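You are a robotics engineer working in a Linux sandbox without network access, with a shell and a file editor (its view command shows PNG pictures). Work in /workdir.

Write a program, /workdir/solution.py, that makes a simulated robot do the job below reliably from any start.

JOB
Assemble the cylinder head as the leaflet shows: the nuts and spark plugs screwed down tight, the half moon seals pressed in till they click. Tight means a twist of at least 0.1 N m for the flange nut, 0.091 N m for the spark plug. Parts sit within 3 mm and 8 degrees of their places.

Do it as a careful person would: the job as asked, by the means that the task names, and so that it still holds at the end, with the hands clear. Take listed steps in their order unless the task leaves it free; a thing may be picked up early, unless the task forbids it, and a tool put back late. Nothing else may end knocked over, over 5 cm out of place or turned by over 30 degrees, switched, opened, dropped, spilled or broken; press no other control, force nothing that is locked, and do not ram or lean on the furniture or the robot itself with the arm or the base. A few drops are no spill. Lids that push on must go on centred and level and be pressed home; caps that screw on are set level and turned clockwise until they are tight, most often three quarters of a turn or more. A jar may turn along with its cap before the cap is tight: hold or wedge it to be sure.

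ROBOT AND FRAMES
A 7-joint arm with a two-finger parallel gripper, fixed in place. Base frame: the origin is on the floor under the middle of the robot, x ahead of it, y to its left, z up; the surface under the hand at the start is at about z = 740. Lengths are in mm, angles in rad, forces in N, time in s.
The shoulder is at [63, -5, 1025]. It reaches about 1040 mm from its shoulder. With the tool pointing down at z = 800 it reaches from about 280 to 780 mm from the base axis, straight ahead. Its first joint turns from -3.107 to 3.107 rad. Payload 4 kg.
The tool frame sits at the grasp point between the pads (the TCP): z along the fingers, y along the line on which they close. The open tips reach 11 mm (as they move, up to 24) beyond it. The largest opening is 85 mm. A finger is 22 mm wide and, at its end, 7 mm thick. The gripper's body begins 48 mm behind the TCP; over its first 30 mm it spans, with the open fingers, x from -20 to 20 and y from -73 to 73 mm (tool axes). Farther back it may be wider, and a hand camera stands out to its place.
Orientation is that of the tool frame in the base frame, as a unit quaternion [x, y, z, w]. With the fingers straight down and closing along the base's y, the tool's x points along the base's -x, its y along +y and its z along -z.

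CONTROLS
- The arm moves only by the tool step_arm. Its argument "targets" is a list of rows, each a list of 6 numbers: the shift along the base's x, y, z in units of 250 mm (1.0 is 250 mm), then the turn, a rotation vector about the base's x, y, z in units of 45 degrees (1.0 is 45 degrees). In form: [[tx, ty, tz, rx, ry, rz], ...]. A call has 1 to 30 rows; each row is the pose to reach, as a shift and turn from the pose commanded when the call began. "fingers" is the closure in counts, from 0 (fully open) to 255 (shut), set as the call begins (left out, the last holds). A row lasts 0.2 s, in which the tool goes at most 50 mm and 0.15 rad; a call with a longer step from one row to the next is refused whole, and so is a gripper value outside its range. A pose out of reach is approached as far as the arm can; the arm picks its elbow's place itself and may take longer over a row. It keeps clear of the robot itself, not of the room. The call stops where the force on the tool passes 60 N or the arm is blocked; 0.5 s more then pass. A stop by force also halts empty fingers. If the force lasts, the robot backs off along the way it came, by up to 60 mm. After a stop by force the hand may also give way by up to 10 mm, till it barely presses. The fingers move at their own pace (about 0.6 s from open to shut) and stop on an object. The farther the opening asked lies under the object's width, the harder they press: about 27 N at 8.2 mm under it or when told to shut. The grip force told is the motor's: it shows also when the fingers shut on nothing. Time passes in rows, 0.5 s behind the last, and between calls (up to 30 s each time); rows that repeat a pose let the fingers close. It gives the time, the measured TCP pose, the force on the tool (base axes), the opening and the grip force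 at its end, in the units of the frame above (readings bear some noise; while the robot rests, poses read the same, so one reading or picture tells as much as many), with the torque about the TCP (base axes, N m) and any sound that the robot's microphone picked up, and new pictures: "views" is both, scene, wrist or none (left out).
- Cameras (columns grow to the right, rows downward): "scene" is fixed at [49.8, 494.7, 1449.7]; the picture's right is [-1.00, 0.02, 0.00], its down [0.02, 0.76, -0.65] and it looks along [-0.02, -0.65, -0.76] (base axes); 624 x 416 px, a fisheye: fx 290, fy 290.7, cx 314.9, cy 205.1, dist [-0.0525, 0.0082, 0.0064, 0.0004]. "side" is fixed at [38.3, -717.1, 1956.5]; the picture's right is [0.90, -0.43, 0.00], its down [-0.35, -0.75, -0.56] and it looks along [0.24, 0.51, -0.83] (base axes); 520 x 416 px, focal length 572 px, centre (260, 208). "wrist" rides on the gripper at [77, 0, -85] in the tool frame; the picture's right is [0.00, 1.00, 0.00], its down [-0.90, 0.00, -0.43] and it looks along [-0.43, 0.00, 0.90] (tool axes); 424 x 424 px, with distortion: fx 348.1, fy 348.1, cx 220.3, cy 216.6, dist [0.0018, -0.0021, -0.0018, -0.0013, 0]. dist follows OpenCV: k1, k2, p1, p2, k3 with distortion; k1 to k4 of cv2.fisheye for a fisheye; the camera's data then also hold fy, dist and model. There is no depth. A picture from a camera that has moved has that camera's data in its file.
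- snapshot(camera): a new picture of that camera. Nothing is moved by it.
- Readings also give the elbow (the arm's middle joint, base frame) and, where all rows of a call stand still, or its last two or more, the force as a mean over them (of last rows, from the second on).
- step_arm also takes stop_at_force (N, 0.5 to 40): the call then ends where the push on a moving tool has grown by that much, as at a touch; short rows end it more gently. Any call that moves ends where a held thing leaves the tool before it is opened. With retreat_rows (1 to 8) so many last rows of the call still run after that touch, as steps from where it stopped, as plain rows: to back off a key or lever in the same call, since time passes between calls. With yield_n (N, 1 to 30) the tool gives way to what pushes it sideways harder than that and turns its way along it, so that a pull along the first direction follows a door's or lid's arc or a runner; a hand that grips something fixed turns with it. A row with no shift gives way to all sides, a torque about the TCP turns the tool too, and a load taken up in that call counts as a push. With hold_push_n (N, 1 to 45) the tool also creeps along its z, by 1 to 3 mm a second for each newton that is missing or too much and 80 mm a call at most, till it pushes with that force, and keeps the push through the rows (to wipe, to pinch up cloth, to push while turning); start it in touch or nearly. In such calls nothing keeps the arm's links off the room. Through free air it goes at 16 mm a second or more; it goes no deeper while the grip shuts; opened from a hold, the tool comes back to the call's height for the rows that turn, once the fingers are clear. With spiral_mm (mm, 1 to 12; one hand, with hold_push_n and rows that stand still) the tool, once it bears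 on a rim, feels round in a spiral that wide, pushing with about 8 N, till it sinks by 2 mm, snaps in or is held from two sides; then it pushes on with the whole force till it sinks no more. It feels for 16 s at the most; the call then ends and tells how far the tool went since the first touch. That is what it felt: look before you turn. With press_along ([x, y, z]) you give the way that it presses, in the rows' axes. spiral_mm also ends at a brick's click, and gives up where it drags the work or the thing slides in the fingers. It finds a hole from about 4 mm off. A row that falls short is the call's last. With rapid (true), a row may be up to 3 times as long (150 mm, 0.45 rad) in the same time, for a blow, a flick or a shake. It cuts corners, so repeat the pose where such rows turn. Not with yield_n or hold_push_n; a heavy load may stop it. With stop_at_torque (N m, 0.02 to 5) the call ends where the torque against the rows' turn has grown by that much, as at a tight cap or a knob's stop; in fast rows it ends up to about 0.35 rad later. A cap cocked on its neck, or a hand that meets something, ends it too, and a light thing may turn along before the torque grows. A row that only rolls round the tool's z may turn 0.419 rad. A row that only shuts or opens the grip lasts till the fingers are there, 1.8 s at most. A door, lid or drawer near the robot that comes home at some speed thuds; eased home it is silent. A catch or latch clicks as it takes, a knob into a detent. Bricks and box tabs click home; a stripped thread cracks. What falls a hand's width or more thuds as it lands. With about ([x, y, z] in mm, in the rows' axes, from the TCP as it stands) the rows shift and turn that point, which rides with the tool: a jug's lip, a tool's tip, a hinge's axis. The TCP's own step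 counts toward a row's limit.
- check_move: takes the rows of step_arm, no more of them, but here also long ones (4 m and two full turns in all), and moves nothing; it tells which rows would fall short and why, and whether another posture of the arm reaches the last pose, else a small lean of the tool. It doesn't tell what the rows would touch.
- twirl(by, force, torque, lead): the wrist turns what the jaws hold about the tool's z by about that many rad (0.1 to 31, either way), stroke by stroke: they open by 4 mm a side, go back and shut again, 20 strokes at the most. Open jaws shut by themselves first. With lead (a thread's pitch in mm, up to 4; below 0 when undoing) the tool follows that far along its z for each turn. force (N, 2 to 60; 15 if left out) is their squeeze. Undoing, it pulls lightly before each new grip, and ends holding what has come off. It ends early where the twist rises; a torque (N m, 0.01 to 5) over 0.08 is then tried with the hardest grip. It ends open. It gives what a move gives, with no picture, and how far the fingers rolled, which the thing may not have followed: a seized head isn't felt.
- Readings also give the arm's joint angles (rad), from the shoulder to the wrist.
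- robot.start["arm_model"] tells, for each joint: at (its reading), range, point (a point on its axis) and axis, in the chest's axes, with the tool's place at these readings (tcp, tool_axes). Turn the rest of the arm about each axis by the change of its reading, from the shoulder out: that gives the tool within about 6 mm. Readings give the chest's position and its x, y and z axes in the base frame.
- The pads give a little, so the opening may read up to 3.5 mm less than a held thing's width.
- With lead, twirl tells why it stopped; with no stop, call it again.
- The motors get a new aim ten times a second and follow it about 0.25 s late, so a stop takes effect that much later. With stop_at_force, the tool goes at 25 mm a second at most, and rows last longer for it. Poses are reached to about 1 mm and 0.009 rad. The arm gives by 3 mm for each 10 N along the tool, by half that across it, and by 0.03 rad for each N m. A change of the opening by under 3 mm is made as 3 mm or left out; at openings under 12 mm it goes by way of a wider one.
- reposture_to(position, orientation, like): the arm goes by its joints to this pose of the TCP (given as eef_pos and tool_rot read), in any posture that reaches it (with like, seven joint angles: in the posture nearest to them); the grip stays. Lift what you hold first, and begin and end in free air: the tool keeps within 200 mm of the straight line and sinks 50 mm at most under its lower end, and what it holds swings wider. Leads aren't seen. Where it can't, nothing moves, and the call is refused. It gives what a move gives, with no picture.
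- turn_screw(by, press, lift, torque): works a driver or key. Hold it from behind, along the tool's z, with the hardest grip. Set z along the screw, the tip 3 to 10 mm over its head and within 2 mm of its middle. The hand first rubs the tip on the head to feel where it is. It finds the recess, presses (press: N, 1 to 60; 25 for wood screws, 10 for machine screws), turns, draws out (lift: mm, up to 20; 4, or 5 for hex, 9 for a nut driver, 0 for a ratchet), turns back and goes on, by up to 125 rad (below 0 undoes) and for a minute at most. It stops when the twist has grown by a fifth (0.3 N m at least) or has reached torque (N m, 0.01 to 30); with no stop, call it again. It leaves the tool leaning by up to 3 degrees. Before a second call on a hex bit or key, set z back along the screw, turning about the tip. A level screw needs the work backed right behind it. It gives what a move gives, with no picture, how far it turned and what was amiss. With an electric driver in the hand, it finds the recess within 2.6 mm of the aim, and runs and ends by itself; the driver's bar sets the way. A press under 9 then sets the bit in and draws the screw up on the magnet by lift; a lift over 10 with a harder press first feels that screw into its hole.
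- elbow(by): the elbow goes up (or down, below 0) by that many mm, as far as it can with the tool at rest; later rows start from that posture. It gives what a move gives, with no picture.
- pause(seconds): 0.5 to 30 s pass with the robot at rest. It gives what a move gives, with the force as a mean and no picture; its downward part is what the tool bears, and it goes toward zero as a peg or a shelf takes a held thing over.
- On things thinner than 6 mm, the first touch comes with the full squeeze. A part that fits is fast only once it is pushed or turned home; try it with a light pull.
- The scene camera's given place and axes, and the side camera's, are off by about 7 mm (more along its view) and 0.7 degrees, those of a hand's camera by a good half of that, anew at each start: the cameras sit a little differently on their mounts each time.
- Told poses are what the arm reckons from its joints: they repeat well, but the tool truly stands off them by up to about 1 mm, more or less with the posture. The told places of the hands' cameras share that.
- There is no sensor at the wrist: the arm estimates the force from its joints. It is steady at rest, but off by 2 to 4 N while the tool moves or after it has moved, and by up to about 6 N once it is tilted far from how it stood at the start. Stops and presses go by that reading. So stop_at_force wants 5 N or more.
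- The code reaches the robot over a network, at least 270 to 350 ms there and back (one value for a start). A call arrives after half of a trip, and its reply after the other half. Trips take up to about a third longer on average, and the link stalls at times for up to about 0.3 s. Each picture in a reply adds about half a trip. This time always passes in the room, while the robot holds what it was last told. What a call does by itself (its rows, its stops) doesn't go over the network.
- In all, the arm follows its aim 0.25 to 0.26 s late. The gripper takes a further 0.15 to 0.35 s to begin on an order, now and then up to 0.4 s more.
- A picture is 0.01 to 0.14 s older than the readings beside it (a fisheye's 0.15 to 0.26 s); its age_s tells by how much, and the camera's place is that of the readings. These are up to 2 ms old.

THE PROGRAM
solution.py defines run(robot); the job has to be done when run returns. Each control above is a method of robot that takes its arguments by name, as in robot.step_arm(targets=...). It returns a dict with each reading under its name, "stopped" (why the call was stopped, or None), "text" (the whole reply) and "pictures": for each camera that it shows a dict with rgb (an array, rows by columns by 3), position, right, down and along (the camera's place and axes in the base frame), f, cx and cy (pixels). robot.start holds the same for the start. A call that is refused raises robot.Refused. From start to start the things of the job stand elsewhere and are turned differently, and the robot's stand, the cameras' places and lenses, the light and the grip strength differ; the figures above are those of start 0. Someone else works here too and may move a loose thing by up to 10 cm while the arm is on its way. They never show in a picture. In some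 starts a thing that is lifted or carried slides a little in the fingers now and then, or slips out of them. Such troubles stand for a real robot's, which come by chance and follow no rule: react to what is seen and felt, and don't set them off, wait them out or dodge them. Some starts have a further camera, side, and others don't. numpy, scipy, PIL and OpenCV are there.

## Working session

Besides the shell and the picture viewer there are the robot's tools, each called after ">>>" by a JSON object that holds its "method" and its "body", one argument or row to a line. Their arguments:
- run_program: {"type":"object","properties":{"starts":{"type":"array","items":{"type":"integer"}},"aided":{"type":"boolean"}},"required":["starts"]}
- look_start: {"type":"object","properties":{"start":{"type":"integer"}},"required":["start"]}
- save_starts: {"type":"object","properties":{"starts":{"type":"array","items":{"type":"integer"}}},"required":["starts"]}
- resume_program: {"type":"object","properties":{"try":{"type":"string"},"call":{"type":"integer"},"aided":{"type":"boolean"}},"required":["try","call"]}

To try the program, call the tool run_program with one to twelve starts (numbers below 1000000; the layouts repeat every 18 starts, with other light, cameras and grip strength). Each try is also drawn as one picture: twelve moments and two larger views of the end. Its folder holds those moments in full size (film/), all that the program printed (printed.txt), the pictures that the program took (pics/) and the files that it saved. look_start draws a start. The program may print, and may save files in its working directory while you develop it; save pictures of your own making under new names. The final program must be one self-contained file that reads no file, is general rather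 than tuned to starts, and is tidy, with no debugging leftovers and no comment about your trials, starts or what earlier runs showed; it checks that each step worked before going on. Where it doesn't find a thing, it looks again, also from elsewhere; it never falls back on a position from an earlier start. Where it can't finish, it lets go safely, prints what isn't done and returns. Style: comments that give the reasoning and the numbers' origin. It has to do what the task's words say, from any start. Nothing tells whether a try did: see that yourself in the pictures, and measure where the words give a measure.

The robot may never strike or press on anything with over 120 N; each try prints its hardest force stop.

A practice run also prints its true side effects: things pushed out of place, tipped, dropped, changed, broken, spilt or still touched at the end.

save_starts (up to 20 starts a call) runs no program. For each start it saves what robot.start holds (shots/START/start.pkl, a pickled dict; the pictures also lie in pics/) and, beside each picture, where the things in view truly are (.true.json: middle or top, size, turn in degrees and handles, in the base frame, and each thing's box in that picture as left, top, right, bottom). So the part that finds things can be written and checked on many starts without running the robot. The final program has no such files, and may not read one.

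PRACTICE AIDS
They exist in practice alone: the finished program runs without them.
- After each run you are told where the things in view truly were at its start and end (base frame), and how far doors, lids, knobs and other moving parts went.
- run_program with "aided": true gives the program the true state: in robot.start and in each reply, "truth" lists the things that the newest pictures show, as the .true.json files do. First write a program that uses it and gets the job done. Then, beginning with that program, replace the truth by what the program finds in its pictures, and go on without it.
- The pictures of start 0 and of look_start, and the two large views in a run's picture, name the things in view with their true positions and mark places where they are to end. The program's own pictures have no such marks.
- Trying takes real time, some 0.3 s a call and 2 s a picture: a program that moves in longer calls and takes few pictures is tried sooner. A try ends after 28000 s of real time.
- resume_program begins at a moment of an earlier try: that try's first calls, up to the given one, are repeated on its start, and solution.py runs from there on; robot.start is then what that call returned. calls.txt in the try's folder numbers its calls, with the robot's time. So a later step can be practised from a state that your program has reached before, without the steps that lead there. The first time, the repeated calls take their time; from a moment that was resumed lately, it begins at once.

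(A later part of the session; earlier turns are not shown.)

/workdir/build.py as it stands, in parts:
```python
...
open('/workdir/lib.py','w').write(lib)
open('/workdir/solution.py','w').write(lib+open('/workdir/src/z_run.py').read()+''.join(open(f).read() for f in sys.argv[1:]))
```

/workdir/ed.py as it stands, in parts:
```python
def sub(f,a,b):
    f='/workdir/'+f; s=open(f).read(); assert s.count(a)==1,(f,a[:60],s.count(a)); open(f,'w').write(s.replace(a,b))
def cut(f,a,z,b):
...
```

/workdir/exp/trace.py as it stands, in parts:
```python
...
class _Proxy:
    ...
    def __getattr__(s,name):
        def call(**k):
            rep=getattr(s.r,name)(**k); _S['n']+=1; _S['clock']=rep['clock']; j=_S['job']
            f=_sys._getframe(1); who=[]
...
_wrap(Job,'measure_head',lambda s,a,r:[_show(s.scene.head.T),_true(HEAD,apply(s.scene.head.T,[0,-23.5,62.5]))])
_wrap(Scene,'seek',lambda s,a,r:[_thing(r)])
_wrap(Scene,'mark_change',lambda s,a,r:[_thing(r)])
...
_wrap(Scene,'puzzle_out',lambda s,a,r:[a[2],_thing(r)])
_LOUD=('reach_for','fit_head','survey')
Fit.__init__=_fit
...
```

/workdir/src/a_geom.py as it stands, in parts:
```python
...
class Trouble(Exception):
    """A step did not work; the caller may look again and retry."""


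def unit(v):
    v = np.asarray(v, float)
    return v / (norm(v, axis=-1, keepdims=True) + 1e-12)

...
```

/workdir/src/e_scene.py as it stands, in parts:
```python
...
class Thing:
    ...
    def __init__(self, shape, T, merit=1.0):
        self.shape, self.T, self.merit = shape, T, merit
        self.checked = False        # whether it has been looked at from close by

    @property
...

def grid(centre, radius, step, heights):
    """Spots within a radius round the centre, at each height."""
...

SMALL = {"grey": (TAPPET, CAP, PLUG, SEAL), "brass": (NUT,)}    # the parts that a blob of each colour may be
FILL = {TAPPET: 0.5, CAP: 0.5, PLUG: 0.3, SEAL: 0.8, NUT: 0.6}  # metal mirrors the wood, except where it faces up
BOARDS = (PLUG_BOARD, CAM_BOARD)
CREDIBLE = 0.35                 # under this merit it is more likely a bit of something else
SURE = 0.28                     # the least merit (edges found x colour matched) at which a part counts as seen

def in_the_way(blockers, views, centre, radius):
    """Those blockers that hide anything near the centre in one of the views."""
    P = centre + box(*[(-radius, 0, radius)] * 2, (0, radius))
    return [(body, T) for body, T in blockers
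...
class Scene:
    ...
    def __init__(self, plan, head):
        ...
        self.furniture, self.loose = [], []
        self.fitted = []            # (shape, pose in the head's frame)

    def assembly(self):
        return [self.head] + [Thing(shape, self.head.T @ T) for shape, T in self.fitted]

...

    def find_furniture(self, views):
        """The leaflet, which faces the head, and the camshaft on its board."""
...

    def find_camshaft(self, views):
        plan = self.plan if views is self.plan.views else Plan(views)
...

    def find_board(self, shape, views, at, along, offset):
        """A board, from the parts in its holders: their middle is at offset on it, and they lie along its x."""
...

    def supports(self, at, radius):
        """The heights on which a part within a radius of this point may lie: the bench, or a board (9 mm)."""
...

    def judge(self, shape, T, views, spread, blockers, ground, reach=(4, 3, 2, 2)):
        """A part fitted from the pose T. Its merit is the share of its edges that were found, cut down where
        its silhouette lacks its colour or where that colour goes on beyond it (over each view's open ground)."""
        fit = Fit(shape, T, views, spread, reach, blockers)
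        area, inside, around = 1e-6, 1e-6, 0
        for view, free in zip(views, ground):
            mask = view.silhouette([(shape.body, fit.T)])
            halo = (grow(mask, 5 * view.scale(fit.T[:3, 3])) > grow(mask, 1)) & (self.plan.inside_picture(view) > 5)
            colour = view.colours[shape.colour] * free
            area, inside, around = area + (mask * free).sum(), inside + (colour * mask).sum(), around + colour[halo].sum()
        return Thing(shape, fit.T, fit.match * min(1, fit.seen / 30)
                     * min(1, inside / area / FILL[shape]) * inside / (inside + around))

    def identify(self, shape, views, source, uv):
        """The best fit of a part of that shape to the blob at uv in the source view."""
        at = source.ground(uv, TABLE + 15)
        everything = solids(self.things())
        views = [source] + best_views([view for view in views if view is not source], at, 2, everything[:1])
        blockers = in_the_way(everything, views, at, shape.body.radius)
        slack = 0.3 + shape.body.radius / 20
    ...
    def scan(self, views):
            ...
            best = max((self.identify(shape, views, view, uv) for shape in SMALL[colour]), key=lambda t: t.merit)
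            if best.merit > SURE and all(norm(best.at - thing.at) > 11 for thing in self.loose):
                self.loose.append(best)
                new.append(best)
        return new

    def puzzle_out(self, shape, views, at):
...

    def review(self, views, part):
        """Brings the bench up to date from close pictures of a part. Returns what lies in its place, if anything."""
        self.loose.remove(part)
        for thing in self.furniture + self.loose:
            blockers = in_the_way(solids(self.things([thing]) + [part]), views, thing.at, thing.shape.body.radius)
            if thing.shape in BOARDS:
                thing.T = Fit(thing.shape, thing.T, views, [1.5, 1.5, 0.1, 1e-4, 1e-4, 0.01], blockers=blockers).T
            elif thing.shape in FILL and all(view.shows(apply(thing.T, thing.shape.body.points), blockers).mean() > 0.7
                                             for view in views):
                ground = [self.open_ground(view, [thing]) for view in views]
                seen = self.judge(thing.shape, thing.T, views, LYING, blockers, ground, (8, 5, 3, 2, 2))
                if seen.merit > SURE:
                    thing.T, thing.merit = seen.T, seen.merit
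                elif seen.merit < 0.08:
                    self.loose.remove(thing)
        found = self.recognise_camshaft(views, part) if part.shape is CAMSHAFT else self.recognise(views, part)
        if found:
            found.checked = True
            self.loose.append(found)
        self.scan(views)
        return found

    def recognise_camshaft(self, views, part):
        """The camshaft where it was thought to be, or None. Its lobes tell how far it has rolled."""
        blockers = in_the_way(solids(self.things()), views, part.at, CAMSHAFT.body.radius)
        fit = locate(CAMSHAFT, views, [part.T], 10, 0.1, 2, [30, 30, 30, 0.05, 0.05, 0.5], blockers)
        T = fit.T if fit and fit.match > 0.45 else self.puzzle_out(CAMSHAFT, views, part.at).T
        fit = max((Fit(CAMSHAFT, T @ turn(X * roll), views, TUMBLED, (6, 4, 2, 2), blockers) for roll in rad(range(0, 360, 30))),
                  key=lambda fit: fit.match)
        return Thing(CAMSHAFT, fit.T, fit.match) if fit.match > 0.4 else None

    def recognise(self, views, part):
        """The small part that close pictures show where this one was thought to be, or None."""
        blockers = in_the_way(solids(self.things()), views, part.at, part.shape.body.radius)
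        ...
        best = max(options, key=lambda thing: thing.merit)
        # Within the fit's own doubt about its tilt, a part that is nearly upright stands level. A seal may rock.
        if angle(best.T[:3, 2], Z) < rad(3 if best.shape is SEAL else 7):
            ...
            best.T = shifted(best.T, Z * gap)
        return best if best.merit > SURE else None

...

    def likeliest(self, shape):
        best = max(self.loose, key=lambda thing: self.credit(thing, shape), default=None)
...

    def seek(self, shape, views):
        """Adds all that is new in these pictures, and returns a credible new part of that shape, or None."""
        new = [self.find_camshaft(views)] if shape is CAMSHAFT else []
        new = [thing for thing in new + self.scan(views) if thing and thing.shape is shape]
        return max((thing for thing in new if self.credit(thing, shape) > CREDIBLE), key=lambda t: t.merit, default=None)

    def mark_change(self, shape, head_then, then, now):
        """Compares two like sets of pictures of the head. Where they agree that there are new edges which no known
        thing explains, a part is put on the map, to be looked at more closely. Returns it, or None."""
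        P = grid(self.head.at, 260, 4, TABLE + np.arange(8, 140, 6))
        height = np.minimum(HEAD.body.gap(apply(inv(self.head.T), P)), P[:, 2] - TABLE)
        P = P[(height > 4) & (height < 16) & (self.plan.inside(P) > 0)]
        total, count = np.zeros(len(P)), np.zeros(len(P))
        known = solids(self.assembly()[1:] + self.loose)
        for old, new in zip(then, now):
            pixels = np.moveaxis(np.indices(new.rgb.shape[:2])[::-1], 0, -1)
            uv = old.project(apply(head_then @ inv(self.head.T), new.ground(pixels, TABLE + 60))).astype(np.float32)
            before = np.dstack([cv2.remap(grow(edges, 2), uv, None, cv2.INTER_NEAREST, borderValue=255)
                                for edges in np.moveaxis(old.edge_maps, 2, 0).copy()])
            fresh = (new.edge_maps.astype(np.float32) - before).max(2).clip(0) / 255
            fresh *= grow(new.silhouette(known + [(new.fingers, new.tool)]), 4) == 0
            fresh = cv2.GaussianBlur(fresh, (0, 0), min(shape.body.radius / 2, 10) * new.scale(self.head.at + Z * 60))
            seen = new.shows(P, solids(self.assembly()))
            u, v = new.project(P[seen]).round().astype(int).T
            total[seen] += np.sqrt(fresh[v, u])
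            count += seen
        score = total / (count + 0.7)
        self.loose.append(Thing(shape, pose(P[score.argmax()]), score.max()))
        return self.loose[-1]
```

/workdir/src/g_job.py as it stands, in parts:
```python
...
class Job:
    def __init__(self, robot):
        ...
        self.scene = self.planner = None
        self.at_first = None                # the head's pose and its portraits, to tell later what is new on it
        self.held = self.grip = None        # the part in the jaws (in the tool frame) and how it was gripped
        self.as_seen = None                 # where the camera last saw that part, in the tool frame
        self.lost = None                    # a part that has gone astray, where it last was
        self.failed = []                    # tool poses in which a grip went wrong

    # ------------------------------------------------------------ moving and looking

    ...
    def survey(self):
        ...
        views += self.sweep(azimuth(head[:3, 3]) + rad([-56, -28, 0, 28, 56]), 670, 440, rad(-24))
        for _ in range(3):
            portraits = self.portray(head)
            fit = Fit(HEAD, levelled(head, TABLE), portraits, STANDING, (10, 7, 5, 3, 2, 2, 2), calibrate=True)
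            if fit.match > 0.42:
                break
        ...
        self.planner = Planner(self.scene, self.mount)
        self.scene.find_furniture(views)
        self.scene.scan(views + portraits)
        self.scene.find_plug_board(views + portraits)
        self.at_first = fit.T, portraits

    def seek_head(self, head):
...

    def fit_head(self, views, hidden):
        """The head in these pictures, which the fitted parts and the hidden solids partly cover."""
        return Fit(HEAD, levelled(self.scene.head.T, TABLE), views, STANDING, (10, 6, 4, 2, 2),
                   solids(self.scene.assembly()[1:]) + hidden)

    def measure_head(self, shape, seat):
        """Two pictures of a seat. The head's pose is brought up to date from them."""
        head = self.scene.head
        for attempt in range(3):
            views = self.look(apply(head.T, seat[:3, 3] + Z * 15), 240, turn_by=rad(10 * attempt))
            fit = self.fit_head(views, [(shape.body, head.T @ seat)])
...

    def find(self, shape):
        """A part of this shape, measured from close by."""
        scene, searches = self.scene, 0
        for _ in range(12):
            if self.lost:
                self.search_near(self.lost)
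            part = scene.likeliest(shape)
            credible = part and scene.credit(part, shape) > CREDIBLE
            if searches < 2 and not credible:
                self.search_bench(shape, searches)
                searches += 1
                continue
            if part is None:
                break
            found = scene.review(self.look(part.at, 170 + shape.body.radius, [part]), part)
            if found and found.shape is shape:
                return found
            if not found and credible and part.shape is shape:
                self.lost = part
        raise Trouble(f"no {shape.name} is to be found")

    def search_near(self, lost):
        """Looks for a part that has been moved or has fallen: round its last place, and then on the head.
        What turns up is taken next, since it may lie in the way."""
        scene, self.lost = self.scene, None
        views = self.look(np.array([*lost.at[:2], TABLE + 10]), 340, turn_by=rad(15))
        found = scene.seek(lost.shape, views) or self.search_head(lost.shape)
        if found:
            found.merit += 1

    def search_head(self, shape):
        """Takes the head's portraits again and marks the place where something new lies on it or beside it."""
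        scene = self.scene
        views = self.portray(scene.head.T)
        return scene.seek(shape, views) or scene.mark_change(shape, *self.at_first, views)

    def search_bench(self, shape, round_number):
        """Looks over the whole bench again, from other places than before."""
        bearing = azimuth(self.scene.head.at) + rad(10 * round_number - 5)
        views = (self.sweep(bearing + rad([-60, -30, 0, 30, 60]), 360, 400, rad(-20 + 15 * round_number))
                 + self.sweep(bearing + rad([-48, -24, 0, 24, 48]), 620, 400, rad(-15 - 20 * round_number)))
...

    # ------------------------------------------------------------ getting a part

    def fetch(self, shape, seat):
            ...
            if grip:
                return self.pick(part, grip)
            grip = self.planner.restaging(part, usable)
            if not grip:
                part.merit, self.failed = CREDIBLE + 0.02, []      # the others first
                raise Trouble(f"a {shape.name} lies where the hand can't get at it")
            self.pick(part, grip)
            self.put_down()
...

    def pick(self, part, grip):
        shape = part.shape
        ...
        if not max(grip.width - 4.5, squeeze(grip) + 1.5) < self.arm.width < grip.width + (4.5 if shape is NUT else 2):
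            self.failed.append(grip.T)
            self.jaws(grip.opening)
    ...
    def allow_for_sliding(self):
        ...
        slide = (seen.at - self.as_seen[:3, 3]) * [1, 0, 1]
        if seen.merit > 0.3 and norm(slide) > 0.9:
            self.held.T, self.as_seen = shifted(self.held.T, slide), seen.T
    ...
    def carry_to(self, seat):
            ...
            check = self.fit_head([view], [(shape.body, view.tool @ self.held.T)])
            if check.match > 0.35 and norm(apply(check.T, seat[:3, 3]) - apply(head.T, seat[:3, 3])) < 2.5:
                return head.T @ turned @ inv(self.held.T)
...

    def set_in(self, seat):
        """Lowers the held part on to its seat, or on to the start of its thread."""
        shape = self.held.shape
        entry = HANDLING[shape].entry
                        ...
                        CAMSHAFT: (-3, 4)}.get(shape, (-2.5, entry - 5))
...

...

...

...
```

```bash
cd /workdir && cp -r src src_v2 && cat > tmp/e1.py <<'E'
import sys; sys.path.insert(0,'/workdir')
from ed import *
sub('src/a_geom.py','''    """A step did not work; the caller may look again and retry."""
''','''    """A step did not work; the caller may look again and retry."""


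class Stuck(Exception):
    """There is nothing left to try."""
''')
f='src/e_scene.py'
sub(f,'''        self.checked = False        # whether it has been looked at from close by
''','''        self.checked = False        # whether it has been looked at from close by
''')
sub(f,'''def grid(centre''','''def overlap(thing, others):
    """How deep a thing reaches into any of the others."""
    depth = 0
    for other in others:
        if norm(other.at - thing.at) < other.shape.body.radius + thing.shape.body.radius:
            for a, b in ((thing, other), (other, thing)):
                inner = np.vstack([b.shape.body.points, b.shape.body.points / 2])
                depth = max(depth, -a.shape.body.gap(apply(inv(a.T) @ b.T, inner if b.shape in FILL else b.shape.body.points)).min())
    return depth


def grid(centre''')
sub(f,'''SMALL = {"grey"''','''def calibrate(head, views):
    """Solves for the head's pose and the camera's mount together, and returns the fit. The head has parallel
    edges 6 to 8 mm apart, to which a fit can lock on wrongly, so it is begun from nine different mounts."""
    mount, tries = views[0].mount, []
    for offset in grid((0, 0), 6, 4, [0]):
        mount.T, T = mount.told @ pose(offset), head
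        for reach in [(10, 6, 4, 2)] * 3 + [(3, 2, 2)]:
            fit = Fit(HEAD, levelled(T, TABLE), views, STANDING, reach, calibrate=True)
            T = fit.T
        tries.append((fit, mount.T))
    fit, mount.T = max(tries, key=lambda found: found[0].match)
    return fit


SMALL = {"grey"''')
cut(f,'CREDIBLE = 0.35','\n\ndef in_the_way','''# A part's merit is the share of its edges that were found, times how well its colour matched.
CLEAR = 0.45                    # a part in plain view reaches this
SURE = 0.28                     # the least at which a part counts as seen
CREDIBLE = 0.2                  # the least that is worth a close look before the whole bench is searched
''')
sub(f,'''        self.fitted = []            # (shape, pose in the head's frame)
''','''        self.fitted = []            # (shape, pose in the head's frame)
        self.losses = []            # places where parts have gone astray
        self.refuted = []           # places where a close look found nothing
''')
cut(f,'    def find_furniture','    def find_camshaft','''    def take_stock(self, views):
        """Finds the leaflet, which faces the head, and the parts with their boards."""
        guesses = [T if (T[:3, 3] - self.head.at) @ T[:3, 1] > 0 else T @ HALF_TURN
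                   for T in self.plan.rectangles(420, 190, TABLE + 3, 2, solids(self.things()))]
        leaflet = locate(LEAFLET, self.plan.views, [T @ pose(Y * -95) for T in guesses], 70, 0.2, 4,
                         blockers=solids(self.things()))
        if leaflet and leaflet.match > 0.4:
            self.furniture.append(Thing(LEAFLET, leaflet.T, leaflet.match))
        self.find_camshaft(self.plan.views)
        self.find_boards(self.plan.views)
        self.scan(views)
        self.find_boards(views)

''')
cut(f,'    def find_board(self','    def supports','''    def find_boards(self, views):
        """Adds the boards that are not known yet, by the parts in their holders, which lie along a board's x.
        The camshaft is at its board's origin, 41 mm up; the plugs stand 70 mm apart, 110 mm from theirs."""
        shafts = [thing for thing in self.loose if thing.shape is CAMSHAFT and abs(thing.at[2] - TABLE - 41) < 6]
        plugs = [thing for thing in self.loose if thing.shape is PLUG and thing.T[2, 2] > 0.9]
        clues = [(CAM_BOARD, shaft.at, shaft.T[:3, 0], 0) for shaft in shafts]
        clues += [(PLUG_BOARD, (a.at + b.at) / 2, a.at - b.at, 110) for a, b in itertools.combinations(plugs, 2)
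                  if abs(norm(a.at - b.at) - 70) < 10]
        for shape, at, along, offset in clues:
            if all(thing.shape is not shape for thing in self.furniture):
                T = pose((*at[:2], TABLE), rot(Z * np.arctan2(along[1], along[0])))
                fit = locate(shape, views, [T @ side @ pose(Y * offset) for side in (np.eye(4), HALF_TURN)], 6, 0.04, 1.5,
                             blockers=solids(self.things()))
                if fit and fit.seen > 40:
                    self.furniture.append(Thing(shape, fit.T, fit.match))

''')
cut(f,'    def judge(self','    def identify','''    def judge(self, shape, T, views, spread, blockers, ground, reach=(4, 3, 2, 2)):
        """A part fitted from the pose T. Its merit is the share of its edges that were found, cut down where its
        silhouette lacks its colour, where that colour goes on beyond it (over each view's open ground), and where
        it would reach into the assembly."""
        fit = Fit(shape, T, views, spread, reach, blockers)
        area, inside, around = 1e-6, 1e-6, 0
        for view, free in zip(views, ground):
            mask = view.silhouette([(shape.body, fit.T)])
            halo = (grow(mask, 5 * view.scale(fit.T[:3, 3])) > grow(mask, 1)) & (self.plan.inside_picture(view) > 5)
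            if shape.colour == "grey":      # grey in front of grey tells nothing
                mask = mask * free
            colour = view.colours[shape.colour]
            area, inside, around = area + mask.sum(), inside + (colour * mask).sum(), around + colour[halo & free].sum()
        thing = Thing(shape, fit.T)
        thing.merit = (fit.match * min(1, fit.seen / 30) * min(1, inside / area / FILL.get(shape, 0.5))
                       * inside / (inside + around) * np.clip(1.75 - overlap(thing, self.assembly()) / 4, 0, 1))
        return thing

''')
sub(f,'''            if best.merit > SURE and all(norm(best.at - thing.at) > 11 for thing in self.loose):
                self.loose.append(best)
                new.append(best)
        return new
''','''            if best.merit > SURE and self.enter(best):
                new.append(best)
        return new

    def enter(self, part):
        """Puts a part on the map, unless a better one takes up its room. True if it did."""
        rivals = [thing for thing in self.loose if overlap(part, [thing]) > 3]
        if any(thing.checked or thing.merit > part.merit for thing in rivals):
            return False
        self.loose = [thing for thing in self.loose if thing not in rivals] + [part]
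        return True
''')
cut(f,'    def review(self','    def recognise_camshaft','''    def review(self, views, part):
        """Brings the bench up to date from close pictures of a part. Returns what lies in its place, if anything.
        The neighbours in full view are taken off the map meanwhile, so that a false one can't mask a true one."""
        def blockers(thing):
            return in_the_way(solids(self.things([thing])), views, thing.at, thing.shape.body.radius)

        for board in self.furniture:
            if board.shape in BOARDS:
                board.T = Fit(board.shape, board.T, views, [1.5, 1.5, 0.1, 1e-4, 1e-4, 0.01], blockers=blockers(board)).T
        near = [thing for thing in self.loose if thing.shape in FILL and thing is not part and all(
            view.shows(apply(thing.T, thing.shape.body.points), blockers(thing)).mean() > 0.7 for view in views)]
        self.loose = [thing for thing in self.loose if thing not in near + [part]]
        found = self.recognise_camshaft(views, part) if part.shape is CAMSHAFT else self.recognise(views, part)
        if found:
            found.checked = True
            self.loose = [thing for thing in self.loose if overlap(found, [thing]) < 3] + [found]
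        else:
            self.refuted.append(part.at)
        for thing in sorted(near, key=lambda thing: -thing.merit):
            seen = self.refit(views, thing)
            if 0.08 < seen.merit < CLEAR:
                seen = self.recognise(views, thing, False) or thing
            if seen.merit > SURE:
                self.enter(seen)
        self.scan(views)
        return found

    def refit(self, views, part):
        """A part, fitted anew from where it was thought to be."""
        blockers = in_the_way(solids(self.things()), views, part.at, part.shape.body.radius)
        return self.judge(part.shape, part.T, views, LYING, blockers, [self.open_ground(view) for view in views], (8, 5, 3, 2, 2))

''')
cut(f,'    def recognise(self','        # Within the fit','''    def recognise(self, views, part, thorough=True):
        """The small part that close pictures show where this one was thought to be, or None. Far from where the
        parts belong, and against the head's many edges, only a clear one counts."""
        blockers = in_the_way(solids(self.things()), views, part.at, part.shape.body.radius)
        ground = [self.open_ground(view) for view in views]
        options = [self.refit(views, part)]
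        if not self.on_head(part):
            top = views[0].project(part.at + Z * (part.at[2] - part.shape.body.lowest(part.T)) / 2)
            options += [self.identify(shape, views, views[0], top) for shape in SMALL.get(part.shape.colour, SMALL["grey"])]
        if thorough and (self.on_head(part) or 0.08 < max(thing.merit for thing in options) < CLEAR and not self.stray(part)):
            options.append(self.puzzle_out(part.shape, views, part.at))
        best = max(options, key=lambda thing: thing.merit)
''')
cut(f,'        return best if best.merit > SURE else None','    def likeliest','''        return best if best.merit > (CLEAR if self.stray(best) or self.on_head(best) else SURE) else None

    def on_head(self, thing):
        return HEAD.body.gap(apply(inv(self.head.T), [(*thing.at[:2], TABLE + 10)]))[0] < 0

    def stray(self, thing):
        """By how much a thing is more than 150 mm from the head, the boards and where parts were lost."""
        homes = [self.head] + [thing for thing in self.furniture if thing.shape in BOARDS]
        gaps = [home.shape.body.gap(apply(inv(home.T), [thing.at]))[0] for home in homes]
        return max(0, min(gaps + [norm((thing.at - p)[:2]) - 50 for p in self.losses]) - 150)

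    def credit(self, thing, shape):
        """How credible it is that a thing is a part of this shape. A stray thing is more likely a bit of something
        else, and from afar the grey parts can be taken for each other. What lies on the head is in the way, so it
        goes first."""
        doubt = self.stray(thing) / 200 + 0.25 * (not thing.checked and any(norm(thing.at - p) < 15 for p in self.refuted))
        if norm((thing.at - SHOULDER)[:2]) > 950:       # out of any reach
            return -np.inf
        if thing.shape is shape:
            return thing.merit - doubt + self.on_head(thing)
        alike = shape in SMALL["grey"] and thing.shape in SMALL["grey"] and not thing.checked and not doubt
        return CREDIBLE + 0.01 / (1 + thing.merit) if alike else -np.inf

''')
cut(f,'    def seek(self','    def mark_change','''    def seek(self, shape, views):
        """Adds all that is new in these pictures; True if there is a credible new part of that shape."""
        new = [self.find_camshaft(views)] if shape is CAMSHAFT else []
        new += self.scan(views)
        return any(thing and thing.shape is shape and self.credit(thing, shape) > CREDIBLE for thing in new)

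''')
cut(f,'    def mark_change',None,'''    def mark_change(self, shape, head_then, then, now):
        """Compares two like sets of pictures of the head. Where they agree that there are new edges which no known
        thing explains, a part is put on the map, to be looked at more closely."""
        layers = []
        for z in np.arange(8, 140, 6):      # the places where a part's middle could be: 4 to 16 mm over something
            P = np.array(list(itertools.product(range(-210, 211, 5), range(-155, 111, 5), [z])), float)
            height = np.minimum(HEAD.body.gap(P), z)
            layers.append(apply(self.head.T, P[(height > 4) & (height < 16)]))
        P = np.vstack(layers)
        P = P[self.plan.inside(P) > 0]
        total, count = np.zeros(len(P)), np.zeros(len(P))
        known = solids(self.assembly()[1:] + self.loose)
        for old, new in zip(then, now):
            pixels = np.moveaxis(np.indices(new.rgb.shape[:2])[::-1], 0, -1)
            uv = old.project(apply(head_then @ inv(self.head.T), new.ground(pixels, TABLE + 60))).astype(np.float32)
            before = np.dstack([cv2.remap(grow(edges, 2), uv, None, cv2.INTER_NEAREST, borderValue=255)
                                for edges in np.moveaxis(old.edge_maps, 2, 0).copy()])
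            fresh = (new.edge_maps.astype(np.float32) - before).max(2).clip(0) / 255
            fresh *= grow(new.silhouette(known + [(new.fingers, new.tool)]), 4) == 0
            fresh = cv2.GaussianBlur(fresh, (0, 0), min(shape.body.radius / 2, 10) * new.scale(self.head.at + Z * 60))
            seen = np.concatenate([new.shows(part, solids(self.assembly())) for part in np.array_split(P, 10)])
            u, v = new.project(P[seen]).round().astype(int).T
            total[seen] += np.sqrt(fresh[v, u])
            count += seen
        score = total / (count + 0.7)
        mark = Thing(shape, pose(P[score.argmax()]), score.max())
        if mark.merit > SURE:
            self.loose.append(mark)
        return mark

''')
E
python tmp/e1.py && python build.py && python -c "import lib"
```

```text
(no output)
```

```bash
cd /workdir && cat > tmp/e2.py <<'E'
import sys; sys.path.insert(0,'/workdir')
from ed import *
f='src/e_scene.py'
sub(f,'''0.25 * (not thing.checked and any(norm(thing.at - p) < 15 for p in self.refuted))''','''0.25 * sum(norm(thing.at - p) < 15 for p in self.refuted)''')
sub(f,'''thing.merit - doubt + self.on_head(thing)''','''thing.merit - doubt + 0.5 * self.on_head(thing)''')
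sub(f,'''# places where a close look found nothing''','''# places where a close look found nothing to take''')
f='src/g_job.py'
sub(f,'''        self.at_first = None                # the head's pose and its portraits, to tell later what is new on it
''','''        self.before = None                  # the head's pose and its portraits, to tell later what is new on it
''')
sub(f,'''        self.failed = []                    # tool poses in which a grip went wrong
''','''        self.failed = []                    # tool poses in which a grip went wrong
        self.searches = 0                   # how many of the wide searches have been made for the present part
''')
sub(f,'''            fit = Fit(HEAD, levelled(head, TABLE), portraits, STANDING, (10, 7, 5, 3, 2, 2, 2), calibrate=True)
            if fit.match > 0.42:''','''            fit = calibrate(head, portraits)
            if fit.match > 0.45:''')
sub(f,'''        self.scene.find_furniture(views)
        self.scene.scan(views + portraits)
        self.scene.find_plug_board(views + portraits)
        self.at_first = fit.T, portraits
''','''        self.scene.take_stock(views + portraits)
        self.before = fit.T, portraits
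''')
cut(f,'    def fit_head','    def measure_head','''    def fit_head(self, views, hidden):
        """The head in these pictures, which the fitted parts and the hidden solids partly cover. The search
        reaches past the spacing of its parallel edges, in case it has been pushed a little."""
        T, blockers = levelled(self.scene.head.T, TABLE), solids(self.scene.assembly()[1:]) + hidden
        fit = Fit(HEAD, T, views, STANDING, (6, 4, 2, 2), blockers)
        pushed = locate(HEAD, views, [T], 16, 0.06, 2, blockers=blockers)
        return pushed if pushed and pushed.match > fit.match + 0.03 else fit

''')
cut(f,'    def find(self, shape)','    # ------------------------------------------------------------ getting','''    def find(self, shape):
        """A part of this shape, measured from close by. The credible ones on the map come first, then what the
        wide searches turn up, and last the doubtful ones."""
        scene = self.scene
        if self.lost:
            lost, self.lost, self.searches = self.lost, None, 0
            if not self.search_near(lost) and HEAD.body.gap(apply(inv(scene.head.T), [lost.at]))[0] < 200:
                self.search_head(lost.shape)
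        for _ in range(25):
            part = scene.likeliest(shape)
            if self.searches < 2 and (part is None or scene.credit(part, shape) < CREDIBLE):
                self.searches += 1
                if not self.search_bench(shape):
                    self.search_head(shape)
                continue
            if part is None:
                break
            known = list(scene.loose)
            found = scene.review(self.look(part.at, 170 + part.shape.body.radius, [part]), part)
            if found and found.shape is shape:
                return found
            # Someone may have moved it, unless these pictures have shown where to.
            if not found and (part.checked or part.merit > CLEAR) and not scene.stray(part) and (
                    sum(t.shape is part.shape for t in scene.loose) < sum(t.shape is part.shape for t in known)):
                self.search_near(part)
        raise Stuck(f"no {shape.name} is to be found")

    def search_near(self, lost):
        """Looks round the last place of a part that has been moved or has fallen. True if it turns up."""
        self.scene.losses.append(lost.at)
        return self.scene.seek(lost.shape, self.look(np.array([*lost.at[:2], TABLE + 10]), 340, turn_by=rad(15)))

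    def search_head(self, shape):
        """Takes the head's portraits again and marks the place where something new lies on it or beside it."""
        views = self.portray(self.scene.head.T)
        if not self.scene.seek(shape, views):
            self.scene.mark_change(shape, *self.before, views)

    def search_bench(self, shape):
        """Looks over the whole bench again, each time from other places. True if a part of that shape turns up."""
        side = (-1) ** self.searches
        bearing = azimuth(self.scene.head.at) + rad(6 * side)
        return self.scene.seek(shape, self.sweep(bearing + rad([-64, -32, 0, 32, 64]), 360, 400, rad(8 * side - 12))
                               + self.sweep(bearing + rad([-52, -26, 0, 26, 52]), 620, 400, rad(-10 * side - 25)))

''')
sub(f,'''                return self.pick(part, grip)
            grip = self.planner.restaging(part, usable)
            if not grip:
                part.merit, self.failed = CREDIBLE + 0.02, []      # the others first
''','''                return self.pick(part, grip)
            grip = self.planner.restaging(part, usable)
            if not grip:
                self.scene.refuted.append(part.at)      # the others first
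                self.failed = []
''')
sub(f,'''            self.pick(part, grip)
            self.put_down()''','''            self.pick(part, grip, square=False)
            self.put_down()''')
cut(f,'    def pick(self','            self.failed.append(grip.T)','''    def pick(self, part, grip, square=True):
        """Takes a part and lifts it. If it has to lie square in the jaws, they must stop at its width: the pads
        give by up to 3.5 mm, and a nut may be caught by its flange or its corners."""
        shape = part.shape
        self.reach_for(part, grip)
        self.jaws(squeeze(grip), views="wrist")
        excess = self.arm.width - grip.width
        if self.arm.width < squeeze(grip) + 1.5 or square and not -4.5 < excess < (4.5 if shape is NUT else 2):
''')
sub(f,'''        if seen.merit > 0.3 and norm(slide) > 0.9:''','''        if seen.merit > CLEAR and norm(slide) > 0.9:''')
sub(f,'''            if check.match > 0.35 and norm(apply(check.T, seat[:3, 3]) - apply(head.T, seat[:3, 3])) < 2.5:''',
'''            # One picture places the seat to 2 mm or so.
            if check.match > 0.35 and norm(apply(check.T, seat[:3, 3]) - apply(head.T, seat[:3, 3])) < 2.5 + 2 * attempt:''')
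sub(f,'''        for _ in range(3):
            _, turned = self.planner.placing''','''        for attempt in range(3):
            _, turned = self.planner.placing''')
cut(f,'    def set_in(self','    def screw_down','''    def set_in(self, seat):
        """Lowers the held part on to its seat, or on to the start of its thread."""
        shape = self.held.shape
        entry = HANDLING[shape].entry
        # Heights over the seat: where the way down ends, and under which the part has gone in. The arm gives
        # by 2 mm under the force of a touch, so the way ends that much below where it is to stop.
        goal, caught = {NUT: (entry - 3, entry + 2.5), PLUG: (2, entry - 3), SEAL: (-3, 8),
                        CAMSHAFT: (-3, 4)}.get(shape, (-2.5, entry - 5))
        for _ in range(3):
            T = self.carry_to(seat)
            slid = max(0, (T @ self.grip.g)[2, 3] - (T @ self.held.T)[2, 3])
            start, end = shifted(T, Z * (entry + 8)), shifted(T, Z * (goal - slid))
            self.slide(start, 15, rest=1)
            self.feel(start, end, 9 if shape is CAMSHAFT else 6, 3)
            # A nut sinks by only 2 mm where it is centred on its stud, too little to tell by its height.
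            if shape is NUT or shape in (TAPPET, CAP, PLUG) and self.arm.T[2, 3] > T[2, 3] + caught:
                self.arm.note(self.robot.step_arm(targets=STILL * 3, hold_push_n=8, spiral_mm=3, press_along=[0, 0, -1]))
                self.check_hold()
            if shape is SEAL and self.arm.T[2, 3] < T[2, 3] + entry - 4:
                self.feel(self.arm.T, end, 15, 2)       # wedged in, it stays when it is let go
            height = self.arm.T[2, 3] - T[2, 3]
            if shape is NUT and goal - slid - 2 < height < caught:      # the stud tells where it sits in the jaws
                self.held.T = shifted(self.held.T, Z * (height - entry))
                return
            if shape is not NUT and height < caught:
                return
            self.slide(shifted(self.arm.T, Z * (entry + 15 - min(height, 0))), 10)
            self.measure_head(shape, seat)
        raise Trouble(f"the {shape.name} won't go into its place")

''')
sub(f,'''        tight = "torque asked" in self.arm.stopped
''','''        # The jaws end 8 mm wider than what they held; that tells a nut from a bare stud.
        tight = "torque asked" in self.arm.stopped and self.arm.width > self.grip.width + 4
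''')
sub(f,'''        placed, firm, found = False, False, None
        for _ in range(TRIES):''','''        placed, firm, found, self.searches = False, False, None, 0
        for _ in range(TRIES):''')
sub(f,'''        raise Trouble(f"the {shape.name} could not be fitted")''','''        raise Stuck(f"the {shape.name} could not be fitted")''')
sub(f,'''        for shape, seat in STEPS:
            self.install(shape, seat)
''','''        for shape, seat in STEPS:
            if self.scene.fitted and self.scene.fitted[-1][0] is not shape:
                self.before = self.scene.head.T, self.portray(self.scene.head.T)
            self.install(shape, seat)
''')
sub('src/z_run.py','(Trouble, robot.Refused)','(Trouble, Stuck, robot.Refused)')
sub('exp/trace.py',"_wrap(Scene,'seek',lambda s,a,r:[_thing(r)])","_wrap(Scene,'seek',lambda s,a,r:[r])")
sub('exp/trace.py',"rep=getattr(s.r,name)(**k);","""
            if _S['clock']>_S.get('budget',3000): raise SystemError('dev budget')
            rep=getattr(s.r,name)(**k);""".lstrip())
sub('exp/trace.py',"_LOUD=('reach_for','fit_head','survey')","_LOUD=('reach_for','fit_head')")
E
python tmp/e2.py && python build.py && python -c "import lib" && grep -h "in_hand" runs/01[134]_*/log.txt | sed 's/  */ /g; s/\[ /[/g' | awk '{z=$6; if (z>2.5||z<-2.5) print}' | cut -c1-140 | head -50
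```

```text
 in_hand (0.0s cpu): [-0.4 -0.1 3.4 0. -0.9 0. ] m0.69 TRUE d=[0.4 -0.3 -3.5] yaw 151.0 tilt 0
 in_hand (0.0s cpu): [-1.4 -0.2 2.9 0.2 -7.2 -0.3] m0.58 TRUE d=[0.4 0.1 -3.7] yaw 83.0 tilt 0
 in_hand (0.0s cpu): [-2. 0.1 2.6 -0.1 -4. 0. ] m0.53 TRUE d=[0.7 -0.6 0.7] yaw 112.0 tilt 0
 in_hand (0.0s cpu): [-3.4 0. 2.9 0. -6. -0.1] m0.54 TRUE d=[-0. -0.3 0.4] yaw -128.0 tilt 0
 in_hand (0.0s cpu): [-1.7 0.1 2.7 -0.1 -1.8 0.1] m0.52 TRUE d=[-0.2 -0. -0.5] yaw -129.0 tilt 0
 in_hand (0.0s cpu): [-0.2 0. 3.8 0. -0.7 -0. ] m0.61 TRUE d=[0.5 -0.5 -4.5] yaw -167.0 tilt 0
 in_hand (0.0s cpu): [0.6 0.4 4.7 0.1 -0.3 0. ] m0.53 TRUE d=[-0.1 -0.5 -3.4] yaw 121.0 tilt 1
 in_hand (0.0s cpu): [0.3 0.4 3.7 0. -1.6 0.1] m0.59 TRUE d=[0.5 -0.2 -2.8] yaw -172.0 tilt 1
 in_hand (0.0s cpu): [-0. 0.4 -3.1 0.4 -3.4 0. ] m0.52 TRUE d=[0.3 -0.7 -0. ] yaw -45.0 tilt 0
 in_hand (0.0s cpu): [-0.4 0.7 -2.8 0.8 -0.2 0.1] m0.67 TRUE d=[0.9 -0.6 0.7] yaw -161.0 tilt 1
 in_hand (0.0s cpu): [-0.1 0.5 -2.6 0.2 1.6 0. ] m0.56 TRUE d=[0.7 -0.4 -0. ] yaw 56.0 tilt 0
 in_hand (0.0s cpu): [-0.1 0.7 -2.9 0.4 0.7 0. ] m0.51 TRUE d=[0.8 0. -0.1] yaw -50.0 tilt 1
 in_hand (0.0s cpu): [-0.1 0.7 -2.8 0.3 0.7 0. ] m0.51 TRUE d=[0.3 -0.5 0.2] yaw -50.0 tilt 1
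 in_hand (0.0s cpu): [-0.1 0.7 -2.8 0.4 0.7 0. ] m0.51 TRUE d=[0.2 -0.6 0.1] yaw -50.0 tilt 0
 in_hand (0.0s cpu): [-0.2 0.7 -2.7 0.5 -0.8 0. ] m0.59 TRUE d=[0.6 -0.8 -0.1] yaw -158.0 tilt 1
 in_hand (0.0s cpu): [-0.2 0.7 -2.6 0.3 -0.9 -0. ] m0.59 TRUE d=[0.1 -0.7 -0.4] yaw -158.0 tilt 1
 in_hand (0.0s cpu): [0.1 -0.3 4.1 0. 0.2 -0.1] m0.16 TRUE d=[-0.1 -0.4 -0.3] yaw 135.0 tilt 1
 in_hand (0.0s cpu): [0. -0.1 7.6 -0. -1.1 -0.1] m0.36 TRUE d=[-0. -1. 0.1] yaw -74.0 tilt 3
 in_hand (0.0s cpu): [-0. 0.7 -2.9 0.1 -2.2 0.4] m0.49 TRUE d=[0.2 -0.5 -0.7] yaw -107.0 tilt 0
 in_hand (0.0s cpu): [-2.2 0.1 2.7 -0.3 -0.3 -0.4] m0.52 TRUE d=[-0.3 -0.1 0.3] yaw 17.0 tilt 8
```

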